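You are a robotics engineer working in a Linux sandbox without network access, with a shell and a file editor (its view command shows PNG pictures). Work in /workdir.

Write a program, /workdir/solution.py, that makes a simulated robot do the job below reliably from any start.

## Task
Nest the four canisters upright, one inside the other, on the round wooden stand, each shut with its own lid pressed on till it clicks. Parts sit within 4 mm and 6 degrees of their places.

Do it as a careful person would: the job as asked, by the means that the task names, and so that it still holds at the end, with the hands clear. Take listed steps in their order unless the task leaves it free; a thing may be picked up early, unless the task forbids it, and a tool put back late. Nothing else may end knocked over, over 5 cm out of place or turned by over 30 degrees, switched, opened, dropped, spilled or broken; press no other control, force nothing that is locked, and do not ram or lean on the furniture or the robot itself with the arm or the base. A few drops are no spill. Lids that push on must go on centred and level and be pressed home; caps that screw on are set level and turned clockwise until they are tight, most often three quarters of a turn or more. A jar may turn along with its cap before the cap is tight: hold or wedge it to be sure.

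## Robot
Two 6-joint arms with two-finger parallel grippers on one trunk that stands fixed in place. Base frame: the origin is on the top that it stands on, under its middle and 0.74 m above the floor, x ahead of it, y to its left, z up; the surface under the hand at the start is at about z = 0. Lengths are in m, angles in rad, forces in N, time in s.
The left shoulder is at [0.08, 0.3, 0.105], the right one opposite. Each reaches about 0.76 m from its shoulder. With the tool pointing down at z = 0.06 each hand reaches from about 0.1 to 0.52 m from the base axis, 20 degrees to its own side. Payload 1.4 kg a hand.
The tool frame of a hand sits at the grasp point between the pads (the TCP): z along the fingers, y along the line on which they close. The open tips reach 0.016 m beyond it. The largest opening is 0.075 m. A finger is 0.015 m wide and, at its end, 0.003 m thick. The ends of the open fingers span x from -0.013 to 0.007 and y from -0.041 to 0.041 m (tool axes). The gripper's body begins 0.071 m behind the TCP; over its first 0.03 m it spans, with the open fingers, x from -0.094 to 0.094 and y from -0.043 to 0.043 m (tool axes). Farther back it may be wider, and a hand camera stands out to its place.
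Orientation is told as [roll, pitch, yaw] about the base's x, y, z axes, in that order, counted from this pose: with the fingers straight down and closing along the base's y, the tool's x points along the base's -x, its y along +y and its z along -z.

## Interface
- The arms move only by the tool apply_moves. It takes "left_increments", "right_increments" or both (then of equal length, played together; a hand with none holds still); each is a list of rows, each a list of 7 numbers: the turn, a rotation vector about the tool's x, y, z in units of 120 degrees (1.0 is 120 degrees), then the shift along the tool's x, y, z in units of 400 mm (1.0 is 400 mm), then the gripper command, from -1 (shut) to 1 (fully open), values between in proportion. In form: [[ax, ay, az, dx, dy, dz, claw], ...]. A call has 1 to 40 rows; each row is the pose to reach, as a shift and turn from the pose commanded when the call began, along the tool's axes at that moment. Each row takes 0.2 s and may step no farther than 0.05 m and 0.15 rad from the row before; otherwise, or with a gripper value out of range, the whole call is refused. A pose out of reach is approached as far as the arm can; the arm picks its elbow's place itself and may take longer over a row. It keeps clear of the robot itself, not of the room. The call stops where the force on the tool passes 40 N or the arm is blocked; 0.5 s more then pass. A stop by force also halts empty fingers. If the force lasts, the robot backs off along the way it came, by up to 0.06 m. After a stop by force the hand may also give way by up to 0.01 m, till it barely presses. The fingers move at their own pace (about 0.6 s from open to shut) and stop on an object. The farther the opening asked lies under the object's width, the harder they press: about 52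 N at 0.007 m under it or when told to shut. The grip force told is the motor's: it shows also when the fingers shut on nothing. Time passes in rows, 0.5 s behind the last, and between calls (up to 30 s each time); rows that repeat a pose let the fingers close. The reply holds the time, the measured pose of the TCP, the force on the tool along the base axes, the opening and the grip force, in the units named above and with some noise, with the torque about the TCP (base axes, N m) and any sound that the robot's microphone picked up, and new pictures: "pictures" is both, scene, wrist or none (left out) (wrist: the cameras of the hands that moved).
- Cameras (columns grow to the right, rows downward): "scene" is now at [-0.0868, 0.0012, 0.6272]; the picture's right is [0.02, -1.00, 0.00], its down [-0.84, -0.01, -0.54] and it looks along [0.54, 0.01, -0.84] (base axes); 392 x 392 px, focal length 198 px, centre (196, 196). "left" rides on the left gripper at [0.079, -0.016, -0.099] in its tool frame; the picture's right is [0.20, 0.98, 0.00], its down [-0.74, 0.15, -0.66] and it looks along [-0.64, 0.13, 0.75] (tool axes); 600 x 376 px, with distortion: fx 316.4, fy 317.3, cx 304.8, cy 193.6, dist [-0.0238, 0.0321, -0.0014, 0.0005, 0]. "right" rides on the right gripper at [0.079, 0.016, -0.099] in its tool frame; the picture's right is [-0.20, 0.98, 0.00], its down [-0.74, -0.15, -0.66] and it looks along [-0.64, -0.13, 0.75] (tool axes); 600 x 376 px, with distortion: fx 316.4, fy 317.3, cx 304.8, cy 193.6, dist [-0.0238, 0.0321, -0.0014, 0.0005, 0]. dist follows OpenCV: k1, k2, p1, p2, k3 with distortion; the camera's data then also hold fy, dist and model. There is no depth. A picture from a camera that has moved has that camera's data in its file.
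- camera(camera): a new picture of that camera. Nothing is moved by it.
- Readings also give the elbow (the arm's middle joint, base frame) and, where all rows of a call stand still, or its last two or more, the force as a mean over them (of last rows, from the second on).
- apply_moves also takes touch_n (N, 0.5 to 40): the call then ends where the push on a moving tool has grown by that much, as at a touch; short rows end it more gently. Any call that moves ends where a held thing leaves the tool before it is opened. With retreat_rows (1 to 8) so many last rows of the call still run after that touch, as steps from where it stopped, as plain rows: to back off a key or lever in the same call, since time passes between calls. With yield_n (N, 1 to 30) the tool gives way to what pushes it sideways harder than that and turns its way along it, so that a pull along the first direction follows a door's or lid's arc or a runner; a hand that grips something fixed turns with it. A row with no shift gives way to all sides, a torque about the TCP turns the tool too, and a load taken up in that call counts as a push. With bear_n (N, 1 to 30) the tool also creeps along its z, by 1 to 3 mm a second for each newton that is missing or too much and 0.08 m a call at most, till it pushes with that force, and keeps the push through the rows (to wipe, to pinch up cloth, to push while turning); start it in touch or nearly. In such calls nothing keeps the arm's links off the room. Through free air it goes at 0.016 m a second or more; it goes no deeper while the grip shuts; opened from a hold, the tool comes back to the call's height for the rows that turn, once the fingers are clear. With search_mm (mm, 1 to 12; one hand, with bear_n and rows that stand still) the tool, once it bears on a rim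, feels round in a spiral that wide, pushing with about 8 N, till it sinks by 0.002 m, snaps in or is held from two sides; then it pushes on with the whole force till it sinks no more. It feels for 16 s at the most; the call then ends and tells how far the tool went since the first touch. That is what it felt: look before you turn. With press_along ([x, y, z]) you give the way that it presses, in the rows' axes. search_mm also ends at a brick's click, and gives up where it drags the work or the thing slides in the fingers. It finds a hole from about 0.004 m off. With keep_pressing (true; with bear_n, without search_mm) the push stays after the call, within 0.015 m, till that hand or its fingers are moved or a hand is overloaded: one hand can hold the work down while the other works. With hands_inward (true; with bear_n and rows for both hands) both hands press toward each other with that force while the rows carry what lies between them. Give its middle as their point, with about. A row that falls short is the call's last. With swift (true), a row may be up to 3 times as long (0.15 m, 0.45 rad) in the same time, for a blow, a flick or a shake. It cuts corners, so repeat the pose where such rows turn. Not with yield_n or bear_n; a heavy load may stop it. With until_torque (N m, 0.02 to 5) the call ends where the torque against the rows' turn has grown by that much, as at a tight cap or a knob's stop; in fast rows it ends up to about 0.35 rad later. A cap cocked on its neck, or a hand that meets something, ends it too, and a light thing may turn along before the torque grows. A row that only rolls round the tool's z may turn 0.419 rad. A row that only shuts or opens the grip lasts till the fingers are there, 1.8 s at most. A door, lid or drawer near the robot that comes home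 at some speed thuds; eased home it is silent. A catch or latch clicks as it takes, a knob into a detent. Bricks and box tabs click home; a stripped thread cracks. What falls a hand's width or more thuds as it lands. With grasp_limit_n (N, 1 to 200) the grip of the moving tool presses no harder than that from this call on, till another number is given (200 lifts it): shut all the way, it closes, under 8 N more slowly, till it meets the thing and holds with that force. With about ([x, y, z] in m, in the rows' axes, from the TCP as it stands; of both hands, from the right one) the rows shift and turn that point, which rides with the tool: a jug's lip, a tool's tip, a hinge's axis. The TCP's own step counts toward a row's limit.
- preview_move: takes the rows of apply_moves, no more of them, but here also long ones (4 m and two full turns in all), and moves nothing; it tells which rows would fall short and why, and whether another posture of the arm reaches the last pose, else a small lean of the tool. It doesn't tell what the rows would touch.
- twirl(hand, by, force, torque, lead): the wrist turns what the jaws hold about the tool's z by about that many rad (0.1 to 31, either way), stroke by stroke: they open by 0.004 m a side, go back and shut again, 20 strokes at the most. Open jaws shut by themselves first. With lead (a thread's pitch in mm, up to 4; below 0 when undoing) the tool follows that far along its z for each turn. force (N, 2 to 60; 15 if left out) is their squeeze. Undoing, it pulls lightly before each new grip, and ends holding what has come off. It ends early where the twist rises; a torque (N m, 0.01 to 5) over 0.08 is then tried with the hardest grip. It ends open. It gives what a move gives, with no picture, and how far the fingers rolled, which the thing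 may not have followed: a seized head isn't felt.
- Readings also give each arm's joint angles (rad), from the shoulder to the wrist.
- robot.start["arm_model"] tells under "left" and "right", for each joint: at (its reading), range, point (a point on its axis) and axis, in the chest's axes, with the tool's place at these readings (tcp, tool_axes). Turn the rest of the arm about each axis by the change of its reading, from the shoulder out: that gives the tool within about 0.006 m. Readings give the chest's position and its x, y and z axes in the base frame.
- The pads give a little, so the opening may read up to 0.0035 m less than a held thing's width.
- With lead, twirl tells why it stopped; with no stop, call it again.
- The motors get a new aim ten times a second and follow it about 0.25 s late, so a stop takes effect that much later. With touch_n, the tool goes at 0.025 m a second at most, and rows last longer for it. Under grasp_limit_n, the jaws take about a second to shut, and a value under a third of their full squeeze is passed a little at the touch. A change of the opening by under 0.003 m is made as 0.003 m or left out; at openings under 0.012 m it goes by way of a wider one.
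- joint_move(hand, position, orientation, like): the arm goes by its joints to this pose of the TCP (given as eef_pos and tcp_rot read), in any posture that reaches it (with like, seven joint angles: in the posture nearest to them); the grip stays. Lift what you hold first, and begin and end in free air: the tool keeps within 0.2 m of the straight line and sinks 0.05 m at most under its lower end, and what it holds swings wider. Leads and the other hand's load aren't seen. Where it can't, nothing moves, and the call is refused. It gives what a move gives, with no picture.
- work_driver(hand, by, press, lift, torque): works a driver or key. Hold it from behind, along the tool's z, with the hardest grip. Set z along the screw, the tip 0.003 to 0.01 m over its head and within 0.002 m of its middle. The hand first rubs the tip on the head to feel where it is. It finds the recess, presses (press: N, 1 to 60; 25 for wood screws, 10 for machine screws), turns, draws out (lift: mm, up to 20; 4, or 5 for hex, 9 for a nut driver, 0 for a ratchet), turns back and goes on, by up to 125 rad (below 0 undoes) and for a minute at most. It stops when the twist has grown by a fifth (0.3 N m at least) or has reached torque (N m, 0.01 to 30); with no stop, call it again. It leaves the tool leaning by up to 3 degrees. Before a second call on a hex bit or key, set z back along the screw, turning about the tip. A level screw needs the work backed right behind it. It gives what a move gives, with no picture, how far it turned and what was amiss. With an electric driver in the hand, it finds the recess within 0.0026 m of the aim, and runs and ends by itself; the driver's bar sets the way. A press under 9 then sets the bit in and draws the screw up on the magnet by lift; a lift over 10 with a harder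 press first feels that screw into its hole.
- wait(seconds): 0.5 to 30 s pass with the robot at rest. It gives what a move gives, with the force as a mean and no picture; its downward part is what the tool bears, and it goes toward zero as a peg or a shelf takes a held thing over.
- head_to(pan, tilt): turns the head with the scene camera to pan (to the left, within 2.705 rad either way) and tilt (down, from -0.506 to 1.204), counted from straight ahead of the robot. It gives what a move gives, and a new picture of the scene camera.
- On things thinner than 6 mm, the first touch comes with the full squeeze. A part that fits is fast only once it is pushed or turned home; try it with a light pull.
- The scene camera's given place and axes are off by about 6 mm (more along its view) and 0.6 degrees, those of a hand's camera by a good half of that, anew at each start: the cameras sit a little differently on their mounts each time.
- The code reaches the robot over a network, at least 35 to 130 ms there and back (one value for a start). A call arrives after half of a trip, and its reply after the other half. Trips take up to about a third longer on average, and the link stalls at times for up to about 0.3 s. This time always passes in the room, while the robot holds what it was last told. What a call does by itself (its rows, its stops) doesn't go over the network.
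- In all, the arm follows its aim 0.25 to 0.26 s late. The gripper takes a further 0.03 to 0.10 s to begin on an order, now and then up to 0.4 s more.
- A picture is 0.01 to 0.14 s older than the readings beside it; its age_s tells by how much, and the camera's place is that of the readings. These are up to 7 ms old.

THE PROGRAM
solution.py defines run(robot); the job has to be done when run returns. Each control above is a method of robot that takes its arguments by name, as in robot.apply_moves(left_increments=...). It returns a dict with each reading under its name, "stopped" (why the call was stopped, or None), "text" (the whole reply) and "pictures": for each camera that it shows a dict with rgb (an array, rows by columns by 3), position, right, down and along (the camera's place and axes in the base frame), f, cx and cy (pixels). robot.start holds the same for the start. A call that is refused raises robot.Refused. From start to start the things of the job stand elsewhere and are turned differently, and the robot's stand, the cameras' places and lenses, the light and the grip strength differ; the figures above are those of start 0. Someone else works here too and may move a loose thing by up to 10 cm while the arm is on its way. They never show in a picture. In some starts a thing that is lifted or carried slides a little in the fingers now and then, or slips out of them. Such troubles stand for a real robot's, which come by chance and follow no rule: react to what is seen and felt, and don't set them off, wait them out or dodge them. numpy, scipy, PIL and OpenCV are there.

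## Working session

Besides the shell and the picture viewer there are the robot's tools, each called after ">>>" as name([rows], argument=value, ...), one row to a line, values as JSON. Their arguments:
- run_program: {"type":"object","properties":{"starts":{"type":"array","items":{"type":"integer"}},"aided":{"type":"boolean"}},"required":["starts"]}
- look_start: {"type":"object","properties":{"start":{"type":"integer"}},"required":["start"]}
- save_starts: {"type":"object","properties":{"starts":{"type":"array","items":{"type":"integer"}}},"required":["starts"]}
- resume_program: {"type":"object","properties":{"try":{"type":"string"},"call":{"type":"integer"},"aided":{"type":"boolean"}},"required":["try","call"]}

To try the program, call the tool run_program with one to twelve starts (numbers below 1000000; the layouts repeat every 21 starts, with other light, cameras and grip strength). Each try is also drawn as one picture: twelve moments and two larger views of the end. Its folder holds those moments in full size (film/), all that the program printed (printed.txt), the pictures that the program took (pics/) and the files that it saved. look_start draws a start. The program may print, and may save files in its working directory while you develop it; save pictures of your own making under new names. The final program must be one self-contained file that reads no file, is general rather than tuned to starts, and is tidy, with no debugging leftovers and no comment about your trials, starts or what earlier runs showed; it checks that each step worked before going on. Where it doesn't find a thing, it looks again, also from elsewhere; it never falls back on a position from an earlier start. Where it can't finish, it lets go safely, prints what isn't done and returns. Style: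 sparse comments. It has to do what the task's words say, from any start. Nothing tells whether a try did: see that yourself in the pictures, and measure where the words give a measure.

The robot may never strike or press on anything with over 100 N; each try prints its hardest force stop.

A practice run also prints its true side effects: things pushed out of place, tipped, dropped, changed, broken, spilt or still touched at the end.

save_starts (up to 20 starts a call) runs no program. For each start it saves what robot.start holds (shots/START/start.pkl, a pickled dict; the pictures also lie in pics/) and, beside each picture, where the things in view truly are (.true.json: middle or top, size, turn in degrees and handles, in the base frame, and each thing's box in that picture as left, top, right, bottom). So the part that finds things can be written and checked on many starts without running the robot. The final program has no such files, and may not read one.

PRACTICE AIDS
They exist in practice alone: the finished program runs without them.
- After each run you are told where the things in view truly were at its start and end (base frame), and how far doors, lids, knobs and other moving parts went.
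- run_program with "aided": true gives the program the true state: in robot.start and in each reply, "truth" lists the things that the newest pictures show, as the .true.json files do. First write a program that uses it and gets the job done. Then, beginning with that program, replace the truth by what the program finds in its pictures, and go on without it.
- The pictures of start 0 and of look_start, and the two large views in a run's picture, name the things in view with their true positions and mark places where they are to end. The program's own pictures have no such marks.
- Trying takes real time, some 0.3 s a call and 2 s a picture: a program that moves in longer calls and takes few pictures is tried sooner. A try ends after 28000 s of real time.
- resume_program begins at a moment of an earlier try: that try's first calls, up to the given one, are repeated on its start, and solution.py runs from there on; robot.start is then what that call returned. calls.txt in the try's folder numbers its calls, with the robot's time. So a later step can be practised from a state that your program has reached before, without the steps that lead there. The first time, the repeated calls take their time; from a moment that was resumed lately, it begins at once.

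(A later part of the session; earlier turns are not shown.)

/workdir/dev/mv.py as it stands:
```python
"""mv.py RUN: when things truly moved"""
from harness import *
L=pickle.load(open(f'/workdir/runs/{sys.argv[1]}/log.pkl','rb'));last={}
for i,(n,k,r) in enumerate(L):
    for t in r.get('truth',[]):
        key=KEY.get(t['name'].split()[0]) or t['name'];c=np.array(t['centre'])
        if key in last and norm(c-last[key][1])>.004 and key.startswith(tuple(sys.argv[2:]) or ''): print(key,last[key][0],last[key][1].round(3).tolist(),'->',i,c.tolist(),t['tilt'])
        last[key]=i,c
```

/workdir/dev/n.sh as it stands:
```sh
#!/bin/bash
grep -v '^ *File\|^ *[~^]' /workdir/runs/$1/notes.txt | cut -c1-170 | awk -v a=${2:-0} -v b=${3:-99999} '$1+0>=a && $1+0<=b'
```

```bash
cd /workdir/dev; cat src/p3.py
```

```text
def distance(points, place, radius, top):
    """How far the points are from an upright cylinder."""
    aside, above = np.hypot(points[..., 0] - place[0], points[..., 1] - place[1]) - radius, points[..., 2] - top
    return np.where((aside > 0) & (above > 0), np.hypot(aside, above), np.maximum(aside, above))


class Hold:
    """A way to hold a thing: the tool's pose from the thing's origin, for a hand that comes along x."""

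    def __init__(self, thing, offset, axes, opening, width, tips=False):
        self.thing, self.offset, self.axes = thing, offset, axes
        self.opening, self.width, self.tips = opening, width, tips
        self.pitch = np.arccos(-axes[2, 2].clip(-1, 1))

    @classmethod
    def choices(cls, thing):
        """Lids and shut canisters are held by the knob, narrow canisters across, wide ones by the rim."""
        for pitch in (.05, .2, .33, .46, .6, .74, .86):
            axes = turn([0, -pitch, 0]) @ DOWN
            tip = axes @ [(-.5 + 5 * pitch) * MM, 0, FINGER[0, 0]]
            lowest = (axes @ [FINGER[0, 1], 0, FINGER[0, 0]])[2]
            if thing.has_knob:
                yield cls(thing, np.r_[-tip[:2], thing.lid_z + SKIRT + 3.5 * MM - lowest], axes, 45 * MM, 2 * KNOB_R)
            elif 2 * thing.radius < FULL_OPENING - 10 * MM:
                yield cls(thing, np.r_[-tip[:2], thing.height - 24 * MM - lowest], axes, FULL_OPENING, 2 * thing.radius)
            else:
                for side in (-1, 1):
                    wall = np.array([0, side * (thing.radius - WALL / 2), thing.height - 11 * MM])
                    yield cls(thing, wall - axes @ [-3 * MM, 0, 5 * MM], axes, 30 * MM, WALL + 2 * MM)

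    @classmethod
    def far_choices(cls, thing):
        """The hand reaches farthest on its side: a fingertip rests on a lid, or the fingers pinch a near wall."""
        for pitch, side in product(np.arange(.7, 1.21, .05), (-1, 1)):
            lean, sin, cos = turn([0, -pitch, 0]), np.sin(pitch), np.cos(pitch)
            axes = lean @ DOWN @ turn(side * np.pi / 2 * UP)
            if thing.is_lid:
                tip = lean @ [-FINGER[0, 3], 0, -FINGER[0, 0]]
                yield cls(thing, [-.66 * thing.radius, 0, SKIRT] - tip, axes, 0., 0.)
            elif not thing.lid:
                z = PINCHED * thing.height * cos
                opening = ((thing.height - z) * sin + 5 * MM) / (1 - sin ** 2 / 2)
                tips = [-thing.radius - 2 * MM + cos * opening / 2, 0, z]
                yield cls(thing, tips - FINGER[0, 0] * axes[:, 2], axes, opening, WALL + 2 * MM, True)

    def tool(self, places, yaws):
        frames = turn(np.asarray(yaws)[..., None] * UP)
        return places + frames @ self.offset, frames @ self.axes

    def origins(self, places, axes):
        return places - axes @ (self.axes.T @ self.offset)

    def tilts(self, axes):
        return np.arccos((axes[..., 2, :] @ self.axes[2]).clip(-1, 1))


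class Planner:
    """Finds holds, stances, ways, free spots and the next move."""

    def __init__(self, belief, arms):
        self.belief, self.arms = belief, arms
        self.table, self.steepest = None, 1.

    def obstacles(self, arm):
        """Upright cylinders: the thing, its place, radius and top, and the margin for doubt."""
        yield None, np.zeros(3), 50 * MM, 1., 0.
        yield None, arm.base * [1, -1, 1], 120 * MM, 1., 0.
        for thing in self.belief.standing():
            place, doubt = self.belief.place(thing), 0. if thing.confirmed else 20 * MM
            if thing.has_knob:
                yield thing, place, KNOB_R + doubt, place[2] + thing.top, doubt / 4
            yield thing, place, thing.width + doubt, place[2] + thing.top - 16 * MM * thing.has_knob, doubt / 4

    @staticmethod
    def from_body(arm, places, axes):
        """How far the hand stays from the zones round the robot's body, which it refuses to enter."""
        middles, radii = arm.hand(30 * MM)
        hand = places[:, None] + middles @ axes.swapaxes(1, 2)
        return (np.minimum(distance(hand, arm.base, 70 * MM, .16), distance(hand, 0 * UP, 60 * MM, 1.)) - radii).min(1)

    def clearance(self, arm, places, axes, opening, hold=None, touching=()):
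        """How far the arm, the hand and its load stay from everything, at each of the poses."""
        middles, radii = arm.hand(opening)
        hand = places[:, None] + middles @ axes.swapaxes(1, 2)
        links, link_radii = arm.links(arm.solve(places, axes)[0])
        points, radii = np.hstack([hand, links]), np.r_[radii, link_radii]
        nearest = [(hand[..., 2] - radii[:len(middles)]).min(1) + 10 * MM, self.from_body(arm, places, axes)]
        if hold:
            origins, width = hold.origins(places, axes), hold.thing.width
            origins[:, 2] -= width * hold.tilts(axes)
            nearest += [distance(origins, arm.base, 55 * MM + width, 1.), origins[:, 2] + 5 * MM + bool(touching)]
        for thing, place, radius, top, doubt in self.obstacles(arm):
            if hold and thing is hold.thing and thing not in touching:
                continue
            counted = radii > 0 if thing in touching else radii >= 0
            nearest.append((distance(points[:, counted], place, radius, top) - radii[counted]).min(1) - doubt)
            if hold and thing not in touching:
                nearest.append(distance(origins, place, radius + width, top) - doubt + 7 * MM * bool(touching))
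        return np.min(nearest, 0)

    def stance(self, arm, hold, place, rise, touching, force=0., care=1.):
        """The best yaw for going straight up or down at the place, and its merit; None if there is none."""
        turns = np.array([0, -.35, .35, -.7, .7, -1.05, 1.05, -1.4, 1.4])
        heights = np.linspace(0, rise, 4)
        places, axes = hold.tool(place + np.tile(heights, len(turns))[:, None] * UP,
                                 arm.heading(place) + turns.repeat(len(heights)))
        joints, room = arm.posture(places, axes, 1)
        pressed = (joints + arm.give(joints, -force * UP))[::len(heights)]
        room = np.minimum(room.reshape(len(turns), -1).min(1), leeway(pressed))
        if room.max() < .05 * care:
            return None
        gaps = self.clearance(arm, places, axes, hold.opening, hold, touching).reshape(len(turns), -1).min(1)
        gaps = np.minimum(gaps, self.from_body(arm, *arm.skeleton(pressed)[2]))
        merit = np.minimum(gaps, ROOMY) / ROOMY - .25 * abs(turns) + 2 * np.minimum(room, .12)
        merit[(gaps < TIGHT * care) | (room < .05 * care)] = -np.inf
        return (arm.heading(place) + turns[merit.argmax()], merit.max()) if merit.max() > -np.inf else None

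    def waypoints(self, arm, start, goal, lean, count):
        """Random postures over the start, over the goal and in between."""
        random = self.belief.random
        first, last = (arm.state(*arm.pose(posture)) for posture in (start, goal))
        low, high = sorted([first[2], last[2]])
        parts = random.uniform(-.5, 1.5, count).clip(0, 1)
        states = first + parts[:, None] * (last - first)
        states[:, :4] += random.normal(size=(count, 4)) * [.25, .1, 0, .4] * random.random((count, 1))
        states[::2, 1] += (parts * (1 - parts) * random.uniform(-1, 1, count))[::2]
        states[:, 2] = random.uniform(low, max(high, .27), count)
        states[::3, 2] = high
        states[:, 4] += lean * random.random(count) ** 2
        postures, room = arm.posture(*arm.poses(states), 1)
        return postures[room > .03]

    @staticmethod
    def cheapest(postures, least, clearance, neighbours):
        """The best way from the first posture to the last: its postures' numbers and its legs' clearances."""
        lengths = norm((postures[:, None] - postures) * LEVERS)
        linked = lengths.argsort(1).argsort(1) <= neighbours * np.r_[3, np.ones(len(postures) - 2), 3][:, None]
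        costs, checked = csr_matrix((linked | linked.T) * (lengths + .03)), {}
        for _ in range(400):
            totals, following = dijkstra(costs, indices=len(postures) - 1, return_predecessors=True)
            if totals[0] > 50:
                break
            nodes = [0]
            while following[nodes[-1]] >= 0:
                nodes.append(following[nodes[-1]])
            legs = list(zip(nodes, nodes[1:]))
            if all(leg in checked for leg in legs):
                return nodes, [checked[leg] for leg in legs]
            for a, b in set(legs) - set(checked):
                gaps = clearance(np.linspace(postures[a], postures[b], int(lengths[a, b] / (15 * MM)) + 3))
                checked[a, b] = checked[b, a] = gaps.min()
                cramped = lengths[a, b] * 6 * np.maximum(1 - gaps / ROOMY, 0).mean()
                costs[a, b] = costs[b, a] = costs[a, b] + (cramped if gaps.min() > min(least[[a, b]]) else 100)
        return None

    def route(self, arm, start, goal, opening, hold=None, cares=(2., 1.)):
        """A way between two postures, as a list of legs (posture, clearance); None if there is none."""
        lean = .8 if not hold else .11 if hold.thing.is_full else .3

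        def clearance(postures):
            places, axes = arm.pose(postures)
            gaps = self.clearance(arm, places, axes, opening, hold)
            return np.where(hold.tilts(axes) > lean + .04, -1., gaps) if hold else gaps

        for care in cares:
            postures = np.vstack([start, self.waypoints(arm, start, goal, lean, 150 if care > 1 else 2000), goal])
            gaps = clearance(postures)
            keep = np.r_[True, gaps[1:-1] > TIGHT * care + 3 * MM, True]
            postures, least = postures[keep], np.minimum(gaps[keep] - MM, TIGHT * care)
            way = self.cheapest(postures, least, clearance, 12)
            if way:
                postures = postures[way[0]]
                nodes, gaps = self.cheapest(postures, least[way[0]], clearance, len(postures))
                return list(zip(postures[nodes[1:]], gaps))
        return None

    def goal(self, thing, seat):
        """Where the thing belongs on its seat, how high it has to hover over that, and what it may touch."""
        if not isinstance(seat, Thing):
            return seat, HOVER, (thing,)
        depth = OVERLAP if thing.is_lid else seat.height - (RECESS_Z if seat.is_stand else FLOOR)
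        below = [other for other in self.belief.standing() if seat in (other.seat, other) or seat.seat is other]
        return self.belief.place(seat) + (seat.height - depth) * UP, depth + 22 * MM, (thing, *below)

    def delivery(self, arm, hold, seat, care=1.):
        """The stance in which the held thing can be put on its seat, which may be a spot on the table."""
        if isinstance(seat, Thing) and hold.pitch > self.steepest:
            return None
        force = 28. * (hold.thing.is_lid and isinstance(seat, Thing))
        return self.stance(arm, hold, *self.goal(hold.thing, seat), force, care)

    def lift(self, thing):
        """How high the thing is lifted, and what the fingers may come close to."""
        return self.goal(thing, thing.seat)[1:] if thing.seat else (HOVER, (thing,))

    def nudge(self, thing):
        """The best arm, hold and yaw for shifting the thing within its seat."""
        options = [(arm, hold, self.stance(arm, hold, self.belief.place(thing), HOVER, self.lift(thing)[1], care=.5))
                   for arm in self.arms for hold in Hold.choices(thing)]
        options = [option for option in options if option[2]]
        if not options:
            raise Trouble(f'no way to centre the {thing.name}')
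        arm, hold, (yaw, _) = max(options, key=lambda option: option[2][1] - 1.2 * option[1].pitch)
        return arm, hold, yaw

    def drag(self, thing):
        """The best move that draws a far thing nearer; None if there is none."""
        place, best = self.belief.place(thing), (30 * MM, None)
        for arm, hold, aside in product(self.arms, Hold.far_choices(thing), (0, -.3, .3, -.6, .6)):
            if thing.seat or not .56 < arm.reach(place) < .87:
                continue
            yaw, lengths = arm.heading(place), np.arange(0, .125 if thing.is_lid else .3, 10 * MM)
            path = np.vstack([place + HOVER / 2 * UP, place - ring(lengths, 0, yaw + aside + 0 * lengths)])
            places, axes = hold.tool(path, np.full(len(path), yaw))
            gaps = self.clearance(arm, places, axes, hold.opening, hold, (thing,))
            usable = (arm.posture(places, axes, 1)[1] > .03) & (gaps > TIGHT + 2 * MM) & (arm.reach(path) > .5)
            count = np.cumprod(usable).sum()
            if count > 2 and (thing.is_lid or arm.reach(path[count - 1]) < .55):
                gain = arm.reach(place) - arm.reach(path[count - 1])
                merit = gain + 3 * (min(gaps[:count].min(), ROOMY) - TIGHT) - .05 * (hold.pitch - .7)
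                best = (merit, (arm, hold, yaw, path[count - 1])) if merit > best[0] else best
        return best[1]

    def assess(self, thing, seats, care=1.):
        """How nearly the thing can be brought to one of the seats, and the move that does it, if there is one."""
        place, (rise, touching) = self.belief.place(thing), self.lift(thing)
        holds = list(Hold.choices(thing))
        picks = {(arm, hold): self.stance(arm, hold, place, rise, touching, 0., care)
                 for arm in self.arms for hold in holds}
        level = 0
        for seat in seats:
            ends = {(arm, hold): self.delivery(arm, hold, seat, care) for arm, hold in picks}
            for arm in self.arms:
                level = max(level, any(picks[arm, hold] for hold in holds) + any(ends[arm, hold] for hold in holds))
            options = [(arm, hold) for arm, hold in picks if picks[arm, hold] and ends[arm, hold]]
            options.sort(key=lambda option: 1.2 * option[1].pitch - picks[option][1] - ends[option][1])
            for arm, hold in options[:4]:
                level = 3
                goal, hover, _ = self.goal(thing, seat)
                places = np.array([place + rise * UP, goal + hover * UP])
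                start, end = arm.posture(*hold.tool(places, [picks[arm, hold][0], ends[arm, hold][0]]))[0]
                if (self.route(arm, start, end, hold.opening, hold)
                        and self.route(arm, arm.joints, start, hold.opening)):
                    return 5, (arm, hold, picks[arm, hold][0], seat)
        move = None if any(picks.values()) else self.drag(thing)
        return (4, move) if move else (level + .5 * any(picks.values()), None)

    def spots(self, thing, near):
        """Free spots on the table for the thing, best first; they suit the arm that is nearest to a place."""
        places = np.mgrid[0:.7:.02, -.9:.9:.02, 0:1].reshape(3, -1).T
        arm, other = sorted(self.arms, key=lambda arm: arm.reach(near))
        inside = -(places[:, :2] @ self.table[:, :2].T + self.table[:, 2]).max(1) - .6 * thing.width
        gaps = np.min([norm((places - place)[:, :2]) - radius - thing.width - .25 * min(top, .14)
                       for each, place, radius, top, _ in self.obstacles(arm) if each is not thing], 0)
        away = norm(places - self.belief.place(thing))
        merit = np.minimum(gaps, 50 * MM) - .5 * np.maximum(abs(arm.reach(places) - .35) - .05, 0) - .04 * away
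        nearest = np.minimum(arm.reach(places), other.reach(places))
        usable = (inside > 0) & (gaps > 0) & (nearest > .24) & (nearest < .56) & (away > 40 * MM * (not thing.holder))
        chosen = []
        for place in places[usable][np.argsort(-merit[usable])]:
            if len(chosen) < 14 and all(norm(place - spot) > 70 * MM for spot in chosen):
                chosen.append(place)
        return chosen

    def imagine(self, mover, spot, thing, seats):
        """How nearly the thing could be brought to a seat if the mover stood at the spot."""
        kept = self.belief.mean.copy()
        self.belief.mean[mover.slot][:2] = spot[:2]
        level = self.assess(thing, seats, 1.3)[0]
        self.belief.mean = kept
        return level

    def next_move(self, thing, seats, spared=()):
        """The move (arm, hold, yaw, seat) that brings the thing to a seat, or else one that helps toward that."""
        level, move = self.assess(thing, seats)
        if move or len(spared) > 2:
            return move
        ends = [self.belief.place(thing), self.goal(thing, seats[0])[0]]
        standing = self.belief.standing(*spared)
        bases = [other.seat for other in standing]
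        parties = [other for other in standing if other is thing or other is seats[0]]
        others = sorted(set(standing) - set(parties),
                        key=lambda other: norm(ends - self.belief.place(other)).min() - other.width - other.top)
        best = level, None
        for mover in parties + others:
            if mover.is_stand or mover in bases or (mover.seat and mover is not thing):
                continue
            if mover not in parties and self.imagine(mover, np.full(2, 9.), thing, seats) <= best[0]:
                continue
            levels = []
            for spot in self.spots(mover, ends[mover is thing]):
                levels.append((self.imagine(mover, spot, thing, seats), spot))
                if sum(reached == 5 for reached, _ in levels) > 2:
                    break
            top = max((reached for reached, _ in levels), default=0)
            if top > best[0]:
                move = self.next_move(mover, [spot for reached, spot in levels if reached == top], (*spared, thing))
                best = (top, move) if move else best
            if best[0] == 5:
                break
        return best[1]



    def plan(self, thing, seat):
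        """The next move. A hand that leans less works more exactly, so things are moved nearer if that allows it."""
        for self.steepest in (.62, .76, .9):
            move = self.next_move(thing, [seat])
            if move:
                break
        self.steepest = 1.
        return move
```

```bash
cd /workdir/dev; sed -n 1,300p src/p4.py
```

```text
class Driver:
    """Moves the arms and takes pictures."""

    def __init__(self, robot):
        self.robot = robot
        self.belief = Belief()
        self.arms = [Arm(name, self.belief) for name in ('left', 'right')]
        self.planner = Planner(self.belief, self.arms)
        self.sounds, self.calls = '', 0
        self.take(robot.start)

    def take(self, reply):
        self.reply = reply
        for arm in self.arms:
            arm.read(reply)
        return reply

    def call(self, control, **arguments):
        self.calls += 1
        try:
            reply = self.take(getattr(self.robot, control)(**arguments))
        except self.robot.Refused as refusal:
            raise Trouble(str(refusal)) from refusal
        self.sounds += str(reply.get('heard'))
        return reply

    def send(self, arm, postures, preview=False, **options):
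        path = np.vstack([arm.command, postures])
        places, axes = arm.skeleton(path)[2]
        steps = np.maximum(norm(np.diff(places, axis=0)) / .04, norm(turn_of(axes[1:] @ axes[:-1].swapaxes(1, 2))) / .12)
        path = np.vstack([np.linspace(a, b, int(count) + 2)[1:] for a, b, count in zip(path, path[1:], steps)])
        path = path.clip(JOINT_LOW, JOINT_HIGH)
        for part in np.array_split(path, (len(path) + 39) // 40):
            (origin, frame), (places, axes) = arm.skeleton(arm.command)[2], arm.skeleton(part)[2]
            rows = np.c_[turn_of(frame.T @ axes) / (2 * np.pi / 3), (places - origin) @ frame / .4,
                         np.full(len(part), 2 * arm.grip / FULL_OPENING - 1)]
            moves = {arm.name + '_increments': rows.tolist()}
            if preview and 'fall short' in self.robot.preview_move(**moves)['text']:
                raise Trouble('the arm cannot press there')
            reply = self.call('apply_moves', **moves, **options)
            arm.command = arm.joints if reply['stopped'] else part[-1]
            if arm.load and ('left the tool' in str(reply['stopped'])
                             or arm.opening < min(arm.load_width / 2, arm.load_width - 2.5 * MM)):
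                raise Trouble(f'the {self.note_drop(arm).name} slipped out')
            if reply['stopped']:
                arm.in_step = False
                raise Trouble(reply['stopped'])
        return reply

    def note_drop(self, arm):
        """Supposes that the load has fallen straight down, on its seat or on the table."""
        thing, place = arm.load, self.belief.place(arm.load) * [1, 1, 0]
        arm.load = thing.holder = None
        arm.in_step = thing.confirmed = False
        if isinstance(arm.errand, Thing):
            goal = self.planner.goal(thing, arm.errand)[0]
            if norm((goal - place)[:2]) < 20 * MM:
                thing.seat, place[2] = arm.errand, goal[2]
        self.belief.put(thing, place, 10 * MM, *((2 * MM, .05) if thing.seat else ()))
        return thing

    def get_in_step(self, arm):
        """Makes the commanded pose known; the hand has to be in free air."""
        place, axes = arm.skeleton(arm.joints)[2]
        joints = arm.joints
        self.call('joint_move', hand=arm.name, position=place.tolist(),
                  orientation=Rotation.from_matrix(axes @ DOWN).as_euler('xyz').tolist())
        arm.command, arm.in_step = joints, True

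    def drive(self, arm, wanted):
        """Takes the arm through postures, and gives by how much its joints then miss the last one."""
        lead = np.linspace(arm.lag(), arm.trim, len(wanted) + 1)[1:]
        self.send(arm, wanted + arm.sag(wanted) + lead)
        if arm.in_step and (abs(arm.lag()) > BLOCKED).any():
            arm.in_step = False
            self.send(arm, [arm.joints])
            raise Trouble('the hand is held up')
        return wanted[-1] - arm.joints

    def glide(self, arm, axes, *places):
        """Goes through the places in straight lines."""
        here, now = arm.pose()
        path, frames = [], []
        for place in places:
            twist = turn_of(axes @ now.T)
            parts = eased(1 + (norm(place - here) + .1 * norm(twist)) / (12 * MM))[:, None]
            path.append(here + parts * (place - here))
            frames.append(turn(parts * twist) @ now)
            here, now = place, axes
        return self.drive(arm, arm.posture(np.vstack(path), np.vstack(frames))[0])

    def settle(self, arm, place, axes, tolerance, slack=None, hop=HOP):
        """Goes to a true pose. The joints stick, so a miss is mended by coming down anew."""
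        for attempt in range(10):
            miss = self.glide(arm, axes, *[place + hop * UP] * (attempt > 0), place)
            arm.trim = (arm.trim + .6 * miss).clip(-BLOCKED / 2, BLOCKED / 2)
            miss = (place - arm.pose()[0]) / (1 + .15 * attempt)
            if norm(miss[:2]) < tolerance and abs(miss[2]) < (slack or 2 * tolerance + .5 * MM):
                return
        raise Trouble('the hand does not get there')

    def travel(self, arm, *goals):
        """Goes to the first of the postures to which there is a free way."""
        routes = (self.planner.route(arm, arm.joints, goal, arm.opening, arm.load and arm.hold(), cares)
                  for cares in ((2., 1.), (.7, .4)) for goal in goals)
        legs = next(filter(None, routes), None)
        if not legs:
            raise Trouble('no free way')
        postures = [arm.joints]
        for via, clearance in legs:
            length, step = norm((via - postures[-1]) * LEVERS), np.clip(clearance, 10 * MM, 22 * MM if arm.load else 35 * MM)
            postures += [*(postures[-1] + eased(length / step)[:, None] * (via - postures[-1])), via]
        arm.trim, arm.parked, arm.free_z = np.zeros(6), False, 0.
        self.drive(arm, np.array(postures[1:]))
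        arm.free_z = arm.pose(postures[-1])[0][2]

    def back_off(self, arm):
        """Rises straight to the height at which the hand arrived."""
        place, axes = arm.pose()
        if place[2] < arm.free_z - 10 * MM:
            self.glide(arm, axes, np.r_[place[:2], arm.free_z])
        if not arm.in_step:
            self.get_in_step(arm)

    def bear_down(self, arm, force):
        """Lets the hand rest where it is and push straight down."""
        return self.send(arm, [arm.joints + arm.give(arm.joints, -force * UP)] * 2, preview=force > 0)

    def ease_off(self, arm):
        """Takes the push off, in two goes, as the arm springs back."""
        for _ in range(2):
            self.bear_down(arm, 0.)

    def set_grip(self, arm, opening, force=200):
        arm.grip = opening
        self.send(arm, [arm.command], grasp_limit_n=force)

    def mask_arms(self, view, arms):
        for arm in arms:
            for middle, radius in zip(*arm.links(arm.joints)):
                depth = (middle - view.eye) @ view.axes[:, 2]
                if depth > radius:
                    cv2.circle(view.blind, view.project(middle).round().astype(int).tolist(),
                               int((radius + 15 * MM) * view.picture['f'] / depth), 1, -1)
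            place, axes = arm.pose()
            view.cover(view.blind, place + arm.hand(arm.opening)[0] @ axes.T, 4)

    def head_view(self, reply):
        view = View(self.take(reply)['pictures']['scene'])
        self.mask_arms(view, self.arms)
        return view

    def snapshot(self, arm):
        return self.send(arm, [arm.command], pictures='wrist')

    def hand_view(self, arm, reply):
        view = arm.view = View(self.take(reply)['pictures'][arm.name])
        arm.mask_fingers(view)
        arm.aim(view)
        self.mask_arms(view, [other for other in self.arms if other is not arm])
        return view


class Worker(Driver):
    """Finds the things and does the job."""

    def __init__(self, robot):
        super().__init__(robot)
        self.things = self.belief.things

    # Finding things

    def survey(self):
        views = [self.head_view(self.robot.start)]
        for arm in self.arms:
            arm.command = arm.joints
            self.glide(arm, *arm.pose(arm.lookout(arm.heading(arm.pose()[0]), .34, .22))[::-1])
            self.get_in_step(arm)
            self.park(arm)
        self.search(views + self.head_views())
        self.sweep()
        self.find_all()
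        self.chart_table()

    def chart_table(self):
        footprints = [self.belief.place(thing) + ring(thing.radius, 0, around(16)) for thing in self.belief.present]
        self.planner.table = ConvexHull(np.vstack(footprints + [arm.base for arm in self.arms])[:, :2]).equations

    def head_views(self):
        return [self.head_view(self.call('head_to', pan=pan, tilt=.9)) for pan in (-.5, .5)]

    def glance(self, arm):
        """Looks with the head over the arm's side of the table, and tells whether something was moved."""
        view = self.head_view(self.call('head_to', pan=.4 * arm.side, tilt=.9))
        return sum(self.belief.follow(thing, view) for thing in self.belief.standing() if not thing.seat)

    def nearest_arm(self, thing):
        return min(self.arms, key=lambda arm: arm.reach(self.belief.place(thing)))

    def search(self, views):
        """Gives the things that are not found their likeliest places in the views, the surest first."""
        finds = {}
        while True:
            for thing in self.belief.present:
                if not thing.found and thing not in finds:
                    finds[thing] = max((self.belief.spot(thing, view) for view in views), key=lambda find: find[1])
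            best = max(finds, key=lambda thing: finds[thing][1] + .3 * (not thing.is_lid), default=None)
            if not best:
                return
            place, score = finds[best]
            if score > .25:
                self.belief.put(best, place, 15 * MM)
            finds = {thing: find for thing, find in finds.items() if norm(find[0] - place) > thing.width + best.width}
            if not best.found:
                return

    def observe(self, arm, reply, things, reach=.65):
        """Tracks the things, nearest first; tells for each whether it was seen, missed or hidden."""
        view = self.hand_view(arm, reply)
        self.belief.drift(arm)
        distances = {thing: norm(self.belief.place(thing) - view.eye) for thing in things if thing.found}
        seen = {thing: self.belief.track(thing, view, arm) if distances[thing] < reach else None
                for thing in sorted(distances, key=lambda thing: (not thing.holder, distances[thing]))}
        for thing in seen:
            if seen[thing] is False and not thing.holder:
                thing.confirmed = False
        return seen

    def look(self, arm, *needed):
        """Updates the belief from a new picture, and tells whether the last of the needed things showed in it."""
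        seen = self.observe(arm, self.snapshot(arm), self.belief.present, .45)
        for thing in needed:
            if seen[thing] is False and not thing.holder:
                raise Trouble(f'the {thing.name} is not where it was')
        return bool(seen[needed[-1]])

    def lose(self, thing):
        thing.not_at.append(self.belief.place(thing))
        thing.found = thing.confirmed = thing.in_place = False
        thing.seat = None

    def sweep(self):
        """Looks over the table with both hands, which also shows how their cameras and readings are off."""
        shots = []
        for arm in self.arms:
            self.use(arm)
            self.set_grip(arm, FULL_OPENING)
            for reach, z, headings in ((.21, .19, (1.15, .6, .05, -.5, -1.)), (.36, .21, (-.8, -.3, .2, .7))):
                for heading in headings:
                    self.travel(arm, arm.lookout(heading * arm.side, reach, z))
                    shots.append((arm, self.snapshot(arm)))
            arm.calibrate_mount([View(reply['pictures'][arm.name]) for each, reply in shots if each is arm])
        things = self.belief.present
        for _ in range(4):
            results = [self.observe(arm, reply, things) for arm, reply in shots]
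            for thing in results[0]:
                if not thing.confirmed and any(result[thing] is False for result in results):
                    self.lose(thing)
            things = [thing for thing in self.belief.present if not thing.found]
            if not things:
                return
            self.search([self.hand_view(arm, reply) for arm, reply in shots])

    def go_to_see(self, arm, things, postures, costs):
        """Goes to that one of the postures from which the things show best for its cost."""
        gaps = self.planner.clearance(arm, *arm.pose(postures), arm.opening, arm.load and arm.hold())
        merits, now = 30 * np.minimum(gaps - 15 * MM, 0) - costs - 10 * (leeway(postures) < .03), arm.joints
        arm.mask_fingers(arm.view)
        for i, arm.joints in enumerate(postures):
            arm.aim(arm.view)
            merits[i] += np.mean([min(self.belief.share(thing, arm.view), .7) for thing in things])
        arm.joints = now
        self.travel(arm, *postures[np.argsort(-merits)[:3]])

    def overlook(self, arm, things, aside=0.):
        """Takes the empty hand to where its camera looks down on the things."""
        place = self.belief.place(things[0]) + things[0].top * UP
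        postures = np.array([arm.lookout(arm.heading(place) + aside + turned, reach, z) for turned in (-.2, 0, .2)
                             for reach in np.clip(arm.reach(place) - np.arange(0, .3, .05), .17, .5)
                             for z in (.12, .17, .22, .26)])
        places, axes = arm.pose(postures)
        rays = places + axes @ (CAMERA_AT * arm.mirror) - place
        self.go_to_see(arm, things, postures, abs(norm(rays) - .2) - .5 * rays[:, 2] / norm(rays))

    def inspect(self, thing):
        arm = self.nearest_arm(thing)
        self.use(arm)
        self.belief.loosen(thing, 5 * MM)
        for aside in (0, .35, -.35):
            if thing.confirmed or not thing.found:
                return
            self.overlook(arm, [thing], aside)
            if self.observe(arm, self.snapshot(arm), self.belief.present)[thing] is False and not thing.seat:
                break
        if not thing.confirmed:
            self.lose(thing)

    def find_all(self):
        for attempt in range(6):
            for thing in self.belief.standing():
```

```bash
cd /workdir/dev; sed -n 300,600p src/p4.py
```

```text
            for thing in self.belief.standing():
                if thing.found and not thing.confirmed:
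                    self.inspect(thing)
            if all(thing.confirmed for thing in self.belief.present):
                return
            if attempt % 3 == 2:
                for thing in self.belief.present:
                    thing.not_at = []
                self.sweep()
            elif not all(thing.found for thing in self.belief.present):
                for arm in self.arms:
                    self.park(arm)
                self.search(self.head_views())
        raise Trouble('cannot find the ' + ', '.join(t.name for t in self.belief.present if not t.confirmed))

    # Handling things

    def park(self, arm):
        if not arm.parked:
            self.travel(arm, arm.lookout(1.65 * arm.side, .22, .21))
            arm.parked = True

    def use(self, arm):
        for other in self.arms:
            if other is not arm:
                self.park(other)

    def approach(self, arm, hold, yaw, rise):
        """Brings the fingers down to the thing, looking at it on the way."""
        thing = hold.thing
        start = self.belief.place(thing)

        def above(height):
            return hold.tool(self.belief.place(thing) + height * UP, yaw)

        self.set_grip(arm, hold.opening)
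        self.travel(arm, arm.posture(*above(rise))[0])
        self.belief.loosen(thing, .5 * MM)
        seen = False
        for height, following, tolerance in ((HOVER, 5 * MM, 2 * MM), (5 * MM, 0., MM)):
            if height < rise and not seen:
                self.glide(arm, *above(height)[::-1])
            seen |= self.look(arm, thing)
            if norm(self.belief.place(thing) - start) > 12 * MM:
                raise Trouble(f'the {thing.name} has moved')
            self.settle(arm, *above(following), tolerance, 1.5 * tolerance)
        if not seen and not thing.seat:
            thing.confirmed = False
            raise Trouble(f'the {thing.name} does not show')

    def drag(self, arm, hold, yaw, spot):
        """Presses a fingertip on a lid and draws it to the spot."""
        thing = hold.thing
        self.approach(arm, hold, yaw, HOVER / 2)
        start, tip = self.belief.place(thing), arm.pose()[0]
        self.bear_down(arm, DRAG_FORCE)
        path = start + eased(norm(spot - start) / (10 * MM))[:, None] * (spot - start)
        postures = arm.posture(*hold.tool(path, np.full(len(path), yaw)))[0]
        push = DRAG_FORCE * (.5 * (spot - start) / norm(spot - start) - UP)
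        self.send(arm, postures + arm.sag(postures) + arm.give(postures, push))
        self.ease_off(arm)
        self.belief.put(thing, start + (arm.pose()[0] - tip) * [1, 1, 0], 10 * MM)
        thing.confirmed = False
        self.back_off(arm)

    def grasp(self, arm, hold, yaw, rise):
        thing = hold.thing
        self.approach(arm, hold, yaw, rise)
        self.set_grip(arm, 0., 10 + 12 * thing.weight)
        if not hold.width - 5 * MM < arm.opening < hold.width + 5 * MM:
            arm.in_step = False
            self.set_grip(arm, hold.opening)
            self.belief.loosen(thing, 5 * MM)
            raise Trouble(f'the grip on the {thing.name} failed')
        place, axes = arm.pose()
        frame = turn(yaw * UP)
        offset, doubt = (self.belief.place(thing) - place) @ frame, (1.5 * MM, .7 * MM, .012)
        if hold.tips:
            frame, doubt = frame @ turn([0, -hold.pitch, 0]), (3 * MM, 4 * MM, .06)
            offset = np.array([thing.radius - WALL / 2, 0, -FINGER[0, 0] - PINCHED * thing.height])
        arm.load, arm.load_axes, thing.holder, thing.seat = thing, axes.T @ frame, arm, None
        arm.load_width, thing.in_place = arm.opening, False
        self.belief.put(thing, offset, *doubt)

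    def pick(self, arm, hold, yaw):
        self.grasp(arm, hold, yaw, self.planner.lift(hold.thing)[0])
        self.back_off(arm)
        self.look(arm, hold.thing)
        self.glance(arm)

    def fetch(self, arm, hold, yaw, spot):
        """The pinch tips a far canister toward the hand, which rights it once it is near enough."""
        self.grasp(arm, hold, yaw, HOVER / 2)
        place, axes = hold.tool(spot + HOVER / 2 * UP, yaw)
        self.glide(arm, axes, place)
        self.glide(arm, turn(ring(hold.pitch - .28, 0, yaw + np.pi / 2)) @ axes, place + HOVER / 2 * UP)
        self.look(arm, hold.thing)

    def hover(self, arm, seat, yaw, offset, tolerance):
        place = self.planner.goal(arm.load, seat)[0]
        self.settle(arm, *arm.hold().tool(place + offset, yaw), tolerance)

    def peek(self, arm, seat, yaw, sides):
        """Holds the load beside the seat so that both show; tells whether they did."""
        place, rise, _ = self.planner.goal(arm.load, seat)
        grid = np.array([[-back, side * aside, -down] for back in (0, .6, 1.3, 2, 2.6) for side in sides
                         for aside in (.4, .8, 1.3, 2) for down in (0, .4)])
        offsets = grid * [seat.radius, seat.radius, rise] @ turn(yaw * UP).T
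        poses = arm.hold().tool(place + rise * UP + offsets, np.full(len(grid), yaw))
        self.go_to_see(arm, [seat], arm.posture(*poses)[0], 2 * norm(offsets))
        return self.look(arm, arm.load, seat)

    def let_go(self, arm):
        """Opens the hand; gives where the load was left."""
        thing = arm.load
        place = self.belief.place(thing)
        arm.load = thing.holder = None
        arm.in_step = False
        self.set_grip(arm, next(Hold.choices(thing)).opening)
        return place

    def shut(self, arm, canister, yaw):
        lid = arm.load
        self.sounds = ''
        self.hover(arm, canister, yaw, (OVERLAP + 9 * MM) * UP, 1.5 * MM)
        self.look(arm, lid, canister)
        self.hover(arm, canister, yaw, (OVERLAP + 4 * MM) * UP, .6 * MM)
        goal = self.planner.goal(lid, canister)[0]
        self.glide(arm, *arm.hold().tool(goal - 2 * MM * UP, yaw)[::-1])
        self.bear_down(arm, 3.)
        try:
            for force in np.arange(6., 35., 4.) if self.belief.place(lid)[2] < goal[2] + 4 * MM else ():
                if 'snap' not in self.sounds:
                    self.bear_down(arm, force)
        finally:
            self.ease_off(arm)
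        if 'snap' not in self.sounds:
            self.belief.loosen(canister, 2 * MM)
            self.belief.loosen(lid, MM, MM, .03)
            raise Trouble(f'the {lid.name} did not click')
        self.let_go(arm)
        canister.lid, lid.in_place = lid, True
        for inner in [lid] + [other for other in self.belief.present if other.seat is canister]:
            canister.weight += inner.weight
            canister.is_full |= inner is not lid
            self.belief.present.remove(inner)
        self.belief.loosen(canister, 1.5 * MM)
        self.back_off(arm)

    def land(self, arm, seat, yaw, goal, height):
        """Lowers the load from that height onto the goal, and leaves it there."""
        thing = arm.load
        self.settle(arm, *arm.hold().tool(goal - 1.5 * MM * UP, yaw), .6 * MM if isinstance(seat, Thing) else 4 * MM,
                    3 * MM, height + 1.5 * MM)
        self.belief.put(thing, np.r_[self.let_go(arm)[:2], goal[2]], 2 * MM)
        thing.seat = seat if isinstance(seat, Thing) else None
        self.back_off(arm)

    def nest(self, arm, seat, yaw):
        thing = arm.load
        height = seat.height - RECESS_Z + 5 * MM if seat.is_stand else 6 * MM
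        self.hover(arm, seat, yaw, (height + 4 * MM) * UP, 1.5 * MM)
        self.look(arm, thing, seat)
        self.hover(arm, seat, yaw, height * UP, MM)
        self.land(arm, seat, yaw, self.planner.goal(thing, seat)[0], height)

    def centre(self, thing, seat):
        """Checks from above how well the thing stands in its seat, and corrects that."""
        arm = self.nearest_arm(seat)
        self.use(arm)
        self.belief.loosen(seat, MM)
        for aside in (0, .3, -.3):
            self.overlook(arm, [seat, thing], aside)
            seen = self.observe(arm, self.snapshot(arm), self.belief.present, .45)
            if seen[thing] and seen[seat]:
                break
        else:
            raise Trouble(f'the {thing.name} does not show in its place')
        miss = (self.belief.place(thing) - self.belief.place(seat)) * [1, 1, 0]
        thing.in_place = norm(miss) < (2.8 if seat.is_stand else min(1.2 + .4 * thing.nudges, 3)) * MM
        if not thing.in_place:
            thing.nudges += 1
            arm, hold, yaw = self.planner.nudge(thing)
            arm.errand, arm.tries = seat, 0
            self.use(arm)
            self.grasp(arm, hold, yaw, HOVER)
            goal = self.belief.place(thing) - miss
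            goal[2], height = self.planner.goal(thing, seat)[0][2], 17 * MM if seat.is_stand else 6 * MM
            for place in (goal + miss, goal):
                self.glide(arm, *arm.hold().tool(place + height * UP, yaw)[::-1])
            self.land(arm, seat, yaw, goal, height)

    def deliver(self, arm, seat):
        """Puts the load on its seat, which is a thing or a spot on the table."""
        thing, on_table = arm.load, not isinstance(seat, Thing)
        stance = self.planner.delivery(arm, arm.hold(), seat, .3)
        if not stance:
            raise Trouble(f'no room to put the {thing.name} down')
        yaw = stance[0]
        rise = self.planner.goal(thing, seat)[1]
        self.belief.loosen(thing, .3 * MM, .3 * MM, .003)
        if not on_table:
            self.belief.loosen(seat, .5 * MM)
            if not sum(self.peek(arm, seat, yaw, sides) for sides in ([[1], [-1]] if thing.is_lid else [[1, -1]])):
                raise Trouble(f'the {seat.name} does not show')
        self.travel(arm, arm.posture(*arm.hold().tool(self.planner.goal(thing, seat)[0] + rise * UP, yaw))[0])
        if on_table:
            self.look(arm, thing)
            self.land(arm, seat, yaw, seat, HOP)
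        else:
            self.hover(arm, seat, yaw, rise * UP, 2 * MM)
            (self.shut if thing.is_lid else self.nest)(arm, seat, yaw)

    def advance(self, thing, seat):
        """Puts the thing on its seat, or does one move that helps toward that."""
        if thing.seat is seat and not thing.is_lid:
            return self.centre(thing, seat)
        move = self.planner.plan(thing, seat)
        if not move:
            raise Trouble(f'no way to bring the {thing.name} to the {seat.name}')
        arm, hold, yaw, arm.errand = move
        arm.tries = 0
        self.use(arm)
        if self.glance(arm):
            return
        if hold.tips:
            self.fetch(*move)
        elif not hold.opening:
            self.drag(*move)
        else:
            self.pick(arm, hold, yaw)
            self.deliver(arm, arm.errand)

    def unload(self, arm):
        """Tries the delivery again, or else puts the load on the table."""
        seat = arm.errand
        arm.tries += 1
        if arm.tries > 3 or not isinstance(seat, Thing) or not seat.confirmed:
            if not all(thing.found for thing in self.belief.present):
                self.search(self.head_views())
            spots = self.planner.spots(arm.load, arm.pose()[0])
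            seat = next((spot for spot in spots if self.planner.delivery(arm, arm.hold(), spot)), spots[0])
        self.deliver(arm, seat)

    def undone(self):
        return [(self.things[thing], self.things[seat]) for thing, seat in STEPS if not self.things[thing].in_place]

    def work(self):
        self.survey()
        self.finish()

    def finish(self):
        troubles = []
        for _ in range(60):
            try:
                for arm in self.arms:
                    self.back_off(arm)
                    if arm.load:
                        self.unload(arm)
                self.find_all()
                if not self.undone():
                    break
                self.advance(*self.undone()[0])
            except Trouble as trouble:
                troubles.append(str(trouble))
            if self.calls > MOST_CALLS or troubles.count(troubles and troubles[-1]) > 5:
                break
        for arm in self.arms:
            self.park(arm)


def run(robot):
    Worker(robot).work()
```

```bash
cd /workdir/dev; ./n.sh 033_start1 95 175; python mv.py 033_start1 tea coffee tiny | head -50
```

```text
 96     see cof+59/72/2.9
 99     see cof+56/70/0.4
103     see cof+42/43/5.5
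104     stays small lid 0.18/-1.00 err 4
104     held [  7.1  41.7 -63.   15.3  17.7] planned [  3.2  45.  -62.8] w 5.0 lag [ 3.1 10.3 -7.6  4.   0.5  4.3]
104 deliver right [180. -80.   0.]
106     see cof+49/51/4.5 lar+49/81/1.9
110     let go 
113 advance tea coffee
113 park right
117 pick left tea p0.60 y-0 0.677
120     see tea+47/70/3.6
124     see tea+54/30/0.4
129     see tea+57/27/0.6
130     held [  6.8   0.1 -63.3   2.1   4.2] planned [  6.6   0.  -65.5] w 22.8 lag [ 2.  17.7 -8.  13.1  4.6  2.7]
130 deliver left coffee
134     see tea+61/28/0.3 lar+62/85/2.3 cof+66/77/7.9 sug+67/64/2.5
139     see tea+64/84/0.3 cof+56/66/0.8 lar+59/83/1.1
144     let go [-0.  -0.2  3.7]
147 advance tea coffee
147 park left
152     check tea true [-1.  0. 15.] tilt 0 believed [-0.5  0.5  4. ]
152     see tea+69/82/2.3 cof+57/89/3.0 lar+59/93/1.2
152     => tea [-1.  0. 15.] tilt 0 nudges 0
152 advance small lid coffee
152 park right
155     stays coffee 0.22/0.09 err 4
155 pick left small lid p0.20 y-0 1.282
158     see sma+57/89/0.8
161     see sma+56/76/1.8
165     see sma+49/42/0.7
166     stays coffee 0.21/0.09 err 4
166     held [  3.1  -0.  -30.    2.3   3.2] planned [  2.5   0.  -31.7] w 22.7 lag [  3.5  -3.7 -10.9   8.7   3.1  -1.1]
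166 deliver left coffee
169     see sma+64/31/0.1 lar+59/65/0.6 tea+70/72/0.6 cof+63/73/0.8 sug+69/52/0.8
171     see sma+66/29/0.1 tea+50/68/1.6 cof+60/57/1.2 lar+59/85/0.4
175     see sma+67/14/0.1 lar+59/82/1.3
tiny lid 59 [0.259, -0.206, 0.014] -> 60 [0.259, -0.206, 0.044] 1
tiny lid 62 [0.259, -0.206, 0.044] -> 63 [0.358, 0.112, 0.16] 1
tiny lid 63 [0.358, 0.112, 0.16] -> 64 [0.489, 0.417, 0.082] 4
tiny lid 64 [0.489, 0.417, 0.082] -> 65 [0.483, 0.663, 0.085] 1
tiny lid 66 [0.483, 0.663, 0.085] -> 67 [0.51, 0.629, 0.084] 1
tiny lid 68 [0.51, 0.629, 0.084] -> 69 [0.499, 0.645, 0.085] 1
tiny lid 71 [0.497, 0.644, 0.082] -> 72 [0.497, 0.644, 0.067] 1
tiny lid 73 [0.497, 0.644, 0.067] -> 74 [0.498, 0.644, 0.063] 1
tiny lid 74 [0.498, 0.644, 0.063] -> 75 [0.496, 0.644, 0.057] 0
tiny lid 75 [0.496, 0.644, 0.057] -> 76 [0.497, 0.645, 0.062] 0
tea canister 78 [0.496, 0.644, 0.021] -> 79 [0.499, 0.647, 0.021] 0
tiny lid 78 [0.496, 0.645, 0.061] -> 79 [0.499, 0.647, 0.05] 1
coffee canister 100 [0.436, -0.195, 0.035] -> 101 [0.441, -0.196, 0.035] 0
coffee canister 101 [0.441, -0.196, 0.035] -> 102 [0.44, -0.196, 0.071] 1
coffee canister 104 [0.44, -0.196, 0.071] -> 105 [0.184, -0.076, 0.075] 1
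coffee canister 106 [0.184, -0.076, 0.075] -> 107 [0.184, -0.075, 0.036] 2
tea canister 127 [0.499, 0.647, 0.021] -> 128 [0.499, 0.647, 0.06] 0
tiny lid 127 [0.499, 0.647, 0.048] -> 128 [0.499, 0.647, 0.087] 0
tea canister 130 [0.499, 0.648, 0.061] -> 131 [0.461, 0.378, 0.186] 2
tiny lid 130 [0.499, 0.647, 0.088] -> 131 [0.46, 0.378, 0.213] 2
tea canister 131 [0.461, 0.378, 0.186] -> 132 [0.428, 0.144, 0.133] 1
tiny lid 131 [0.46, 0.378, 0.213] -> 132 [0.428, 0.143, 0.16] 1
tea canister 132 [0.428, 0.144, 0.133] -> 133 [0.267, -0.026, 0.078] 0
tiny lid 132 [0.428, 0.143, 0.16] -> 133 [0.267, -0.026, 0.105] 0
tea canister 134 [0.267, -0.026, 0.078] -> 135 [0.183, -0.078, 0.115] 1
tiny lid 134 [0.267, -0.026, 0.105] -> 135 [0.183, -0.077, 0.142] 1
tea canister 136 [0.183, -0.078, 0.115] -> 137 [0.183, -0.078, 0.04] 1
tiny lid 136 [0.183, -0.078, 0.142] -> 137 [0.183, -0.078, 0.067] 1
tea canister 137 [0.183, -0.078, 0.04] -> 138 [0.182, -0.076, 0.036] 0
tiny lid 140 [0.182, -0.076, 0.06] -> 141 [0.182, -0.076, 0.052] 0
coffee canister 224 [0.181, -0.076, 0.035] -> 225 [0.181, -0.077, 0.071] 0
coffee canister 227 [0.181, -0.077, 0.071] -> 228 [0.367, -0.066, 0.156] 1
coffee canister 229 [0.367, -0.066, 0.156] -> 230 [0.441, -0.173, 0.159] 2
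coffee canister 231 [0.44, -0.173, 0.157] -> 232 [0.439, -0.174, 0.149] 1
coffee canister 232 [0.439, -0.174, 0.149] -> 233 [0.44, -0.175, 0.045] 1
coffee canister 235 [0.441, -0.175, 0.044] -> 236 [0.441, -0.174, 0.039] 1
```

```bash
cd /workdir/dev; for s in 1 3 5 6 11 14; do echo == $s; grep -h 'stays\|MOVED\|short\|TROUBLE\|MISS' ../runs/033_start$s/notes.txt | cut -c1-150; done
```

```text
== 1
 47     MISS small lid 25/0/12.5 off by 1453
 47     MISS small lid 25/0/3.5 off by 1453
 62     stays stand 0.13/-1.00 err 4
 92     stays small lid 0.17/-1.00 err 4
104     stays small lid 0.18/-1.00 err 4
155     stays coffee 0.22/0.09 err 4
166     stays coffee 0.21/0.09 err 4
227     stays sugar 0.00/-1.00 err 4
282     stays sugar 0.11/-1.00 err 4
282     => MOVED large lid 0.36/0.00 err 129
306     MISS large lid 12/22/69.7 off by 129
314     stays flour 0.15/-1.00 err 3
363     stays stand 0.11/-1.00 err 1
385     stays stand 0.13/-1.00 err 1
397     stays stand 0.13/-1.00 err 1
432     stays stand 0.11/-1.00 err 1
443     stays stand 0.09/-1.00 err 1
444    TROUBLE in deliver the large lid slipped out
448     stays stand 0.10/-1.00 err 1
460     stays stand 0.08/-1.00 err 1
== 3
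 47     MISS small lid 14/0/4.3 off by 1566
 74     stays small lid 0.09/-1.00 err 15
 86     stays small lid 0.09/-1.00 err 14
127     stays stand 0.00/-1.00 err 9
127     stays sugar 0.14/-1.00 err 13
231     stays sugar 0.00/-1.00 err 16
295     stays stand 0.11/-1.00 err 9
306     stays stand 0.10/-1.00 err 9
339     stays stand 0.10/-1.00 err 9
351     stays stand 0.10/-1.00 err 9
== 5
107     stays large lid 0.07/-0.01 err 10
278     stays sugar 0.07/-1.00 err 10
278     stays large lid 0.14/0.00 err 10
289     stays flour 0.21/-1.00 err 7
289     stays sugar 0.17/-1.00 err 10
341     stays stand 0.12/-1.00 err 9
352     stays stand 0.04/-1.00 err 9
387     stays stand 0.13/-1.00 err 9
407     stays stand 0.13/-1.00 err 9
420     stays stand 0.13/-1.00 err 9
433     stays stand 0.09/-1.00 err 9
445     stays stand 0.00/-1.00 err 9
== 6
 47     MISS tea 24/0/1.3 off by 578
205     stays sugar 0.04/-1.00 err 4
205     stays large lid 0.02/-1.09 err 3
218     stays sugar 0.08/-1.00 err 4
242     stays large lid 0.14/-0.25 err 4
269     stays stand 0.12/-1.00 err 3
315     stays stand 0.11/-1.00 err 3
328     stays stand 0.10/-1.00 err 3
== 11
 63     stays flour 0.22/-1.00 err 6
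 81    TROUBLE in grasp the hand is held up
 83     stays flour 0.15/0.09 err 6
120     stays stand 0.07/-1.00 err 6
120     stays large lid 0.10/0.00 err 4
147     stays medium lid 0.07/0.00 err 8
158     stays flour 0.15/0.05 err 5
178     stays coffee 0.18/-1.00 err 1
199     stays coffee 0.18/-1.00 err 1
211     stays coffee 0.18/-1.00 err 1
211     stays medium lid 0.08/0.00 err 8
235     stays flour 0.04/-1.00 err 6
246     stays stand 0.00/-1.00 err 4
246     stays flour 0.00/-1.00 err 6
246     stays medium lid 0.63/0.55 err 8
262     stays stand 0.03/-1.00 err 4
262     stays sugar 0.09/-1.00 err 2
274     stays sugar 0.17/-1.00 err 2
299     stays stand 0.21/-1.00 err 4
328     stays stand 0.09/-1.00 err 5
338     stays stand 0.10/-1.00 err 5
353     stays stand 0.10/-1.00 err 5
365     stays stand 0.08/-1.00 err 4
== 14
 63     stays flour 0.19/0.13 err 9
127     stays stand 0.00/-1.00 err 8
127     stays sugar 0.00/-1.00 err 9
127     stays large lid 0.10/0.00 err 9
144     stays flour 0.00/-1.00 err 9
144     stays coffee 0.21/0.06 err 9
155     stays coffee 0.18/0.05 err 9
164     => MOVED medium lid 0.64/0.30 err 105
166     MISS medium lid 2/11/33.8 off by 105
174     stays coffee 0.23/-1.00 err 9
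194     stays coffee 0.25/-1.00 err 9
211     stays flour 0.00/-1.00 err 8
211     stays coffee 0.22/-1.00 err 9
225     stays coffee 0.25/-1.00 err 9
264     stays medium lid 0.15/0.00 err 8
281     stays sugar 0.05/-1.00 err 9
294     stays sugar 0.04/-1.00 err 9
319     stays stand 0.00/-1.00 err 8
319     stays flour 0.19/-1.00 err 8
319     stays large lid 0.08/0.00 err 9
351     stays stand 0.11/-1.00 err 8
362     stays stand 0.00/-1.00 err 7
362     stays large lid 0.23/0.00 err 9
397     stays stand 0.11/-1.00 err 8
409     stays stand 0.09/-1.00 err 8
```

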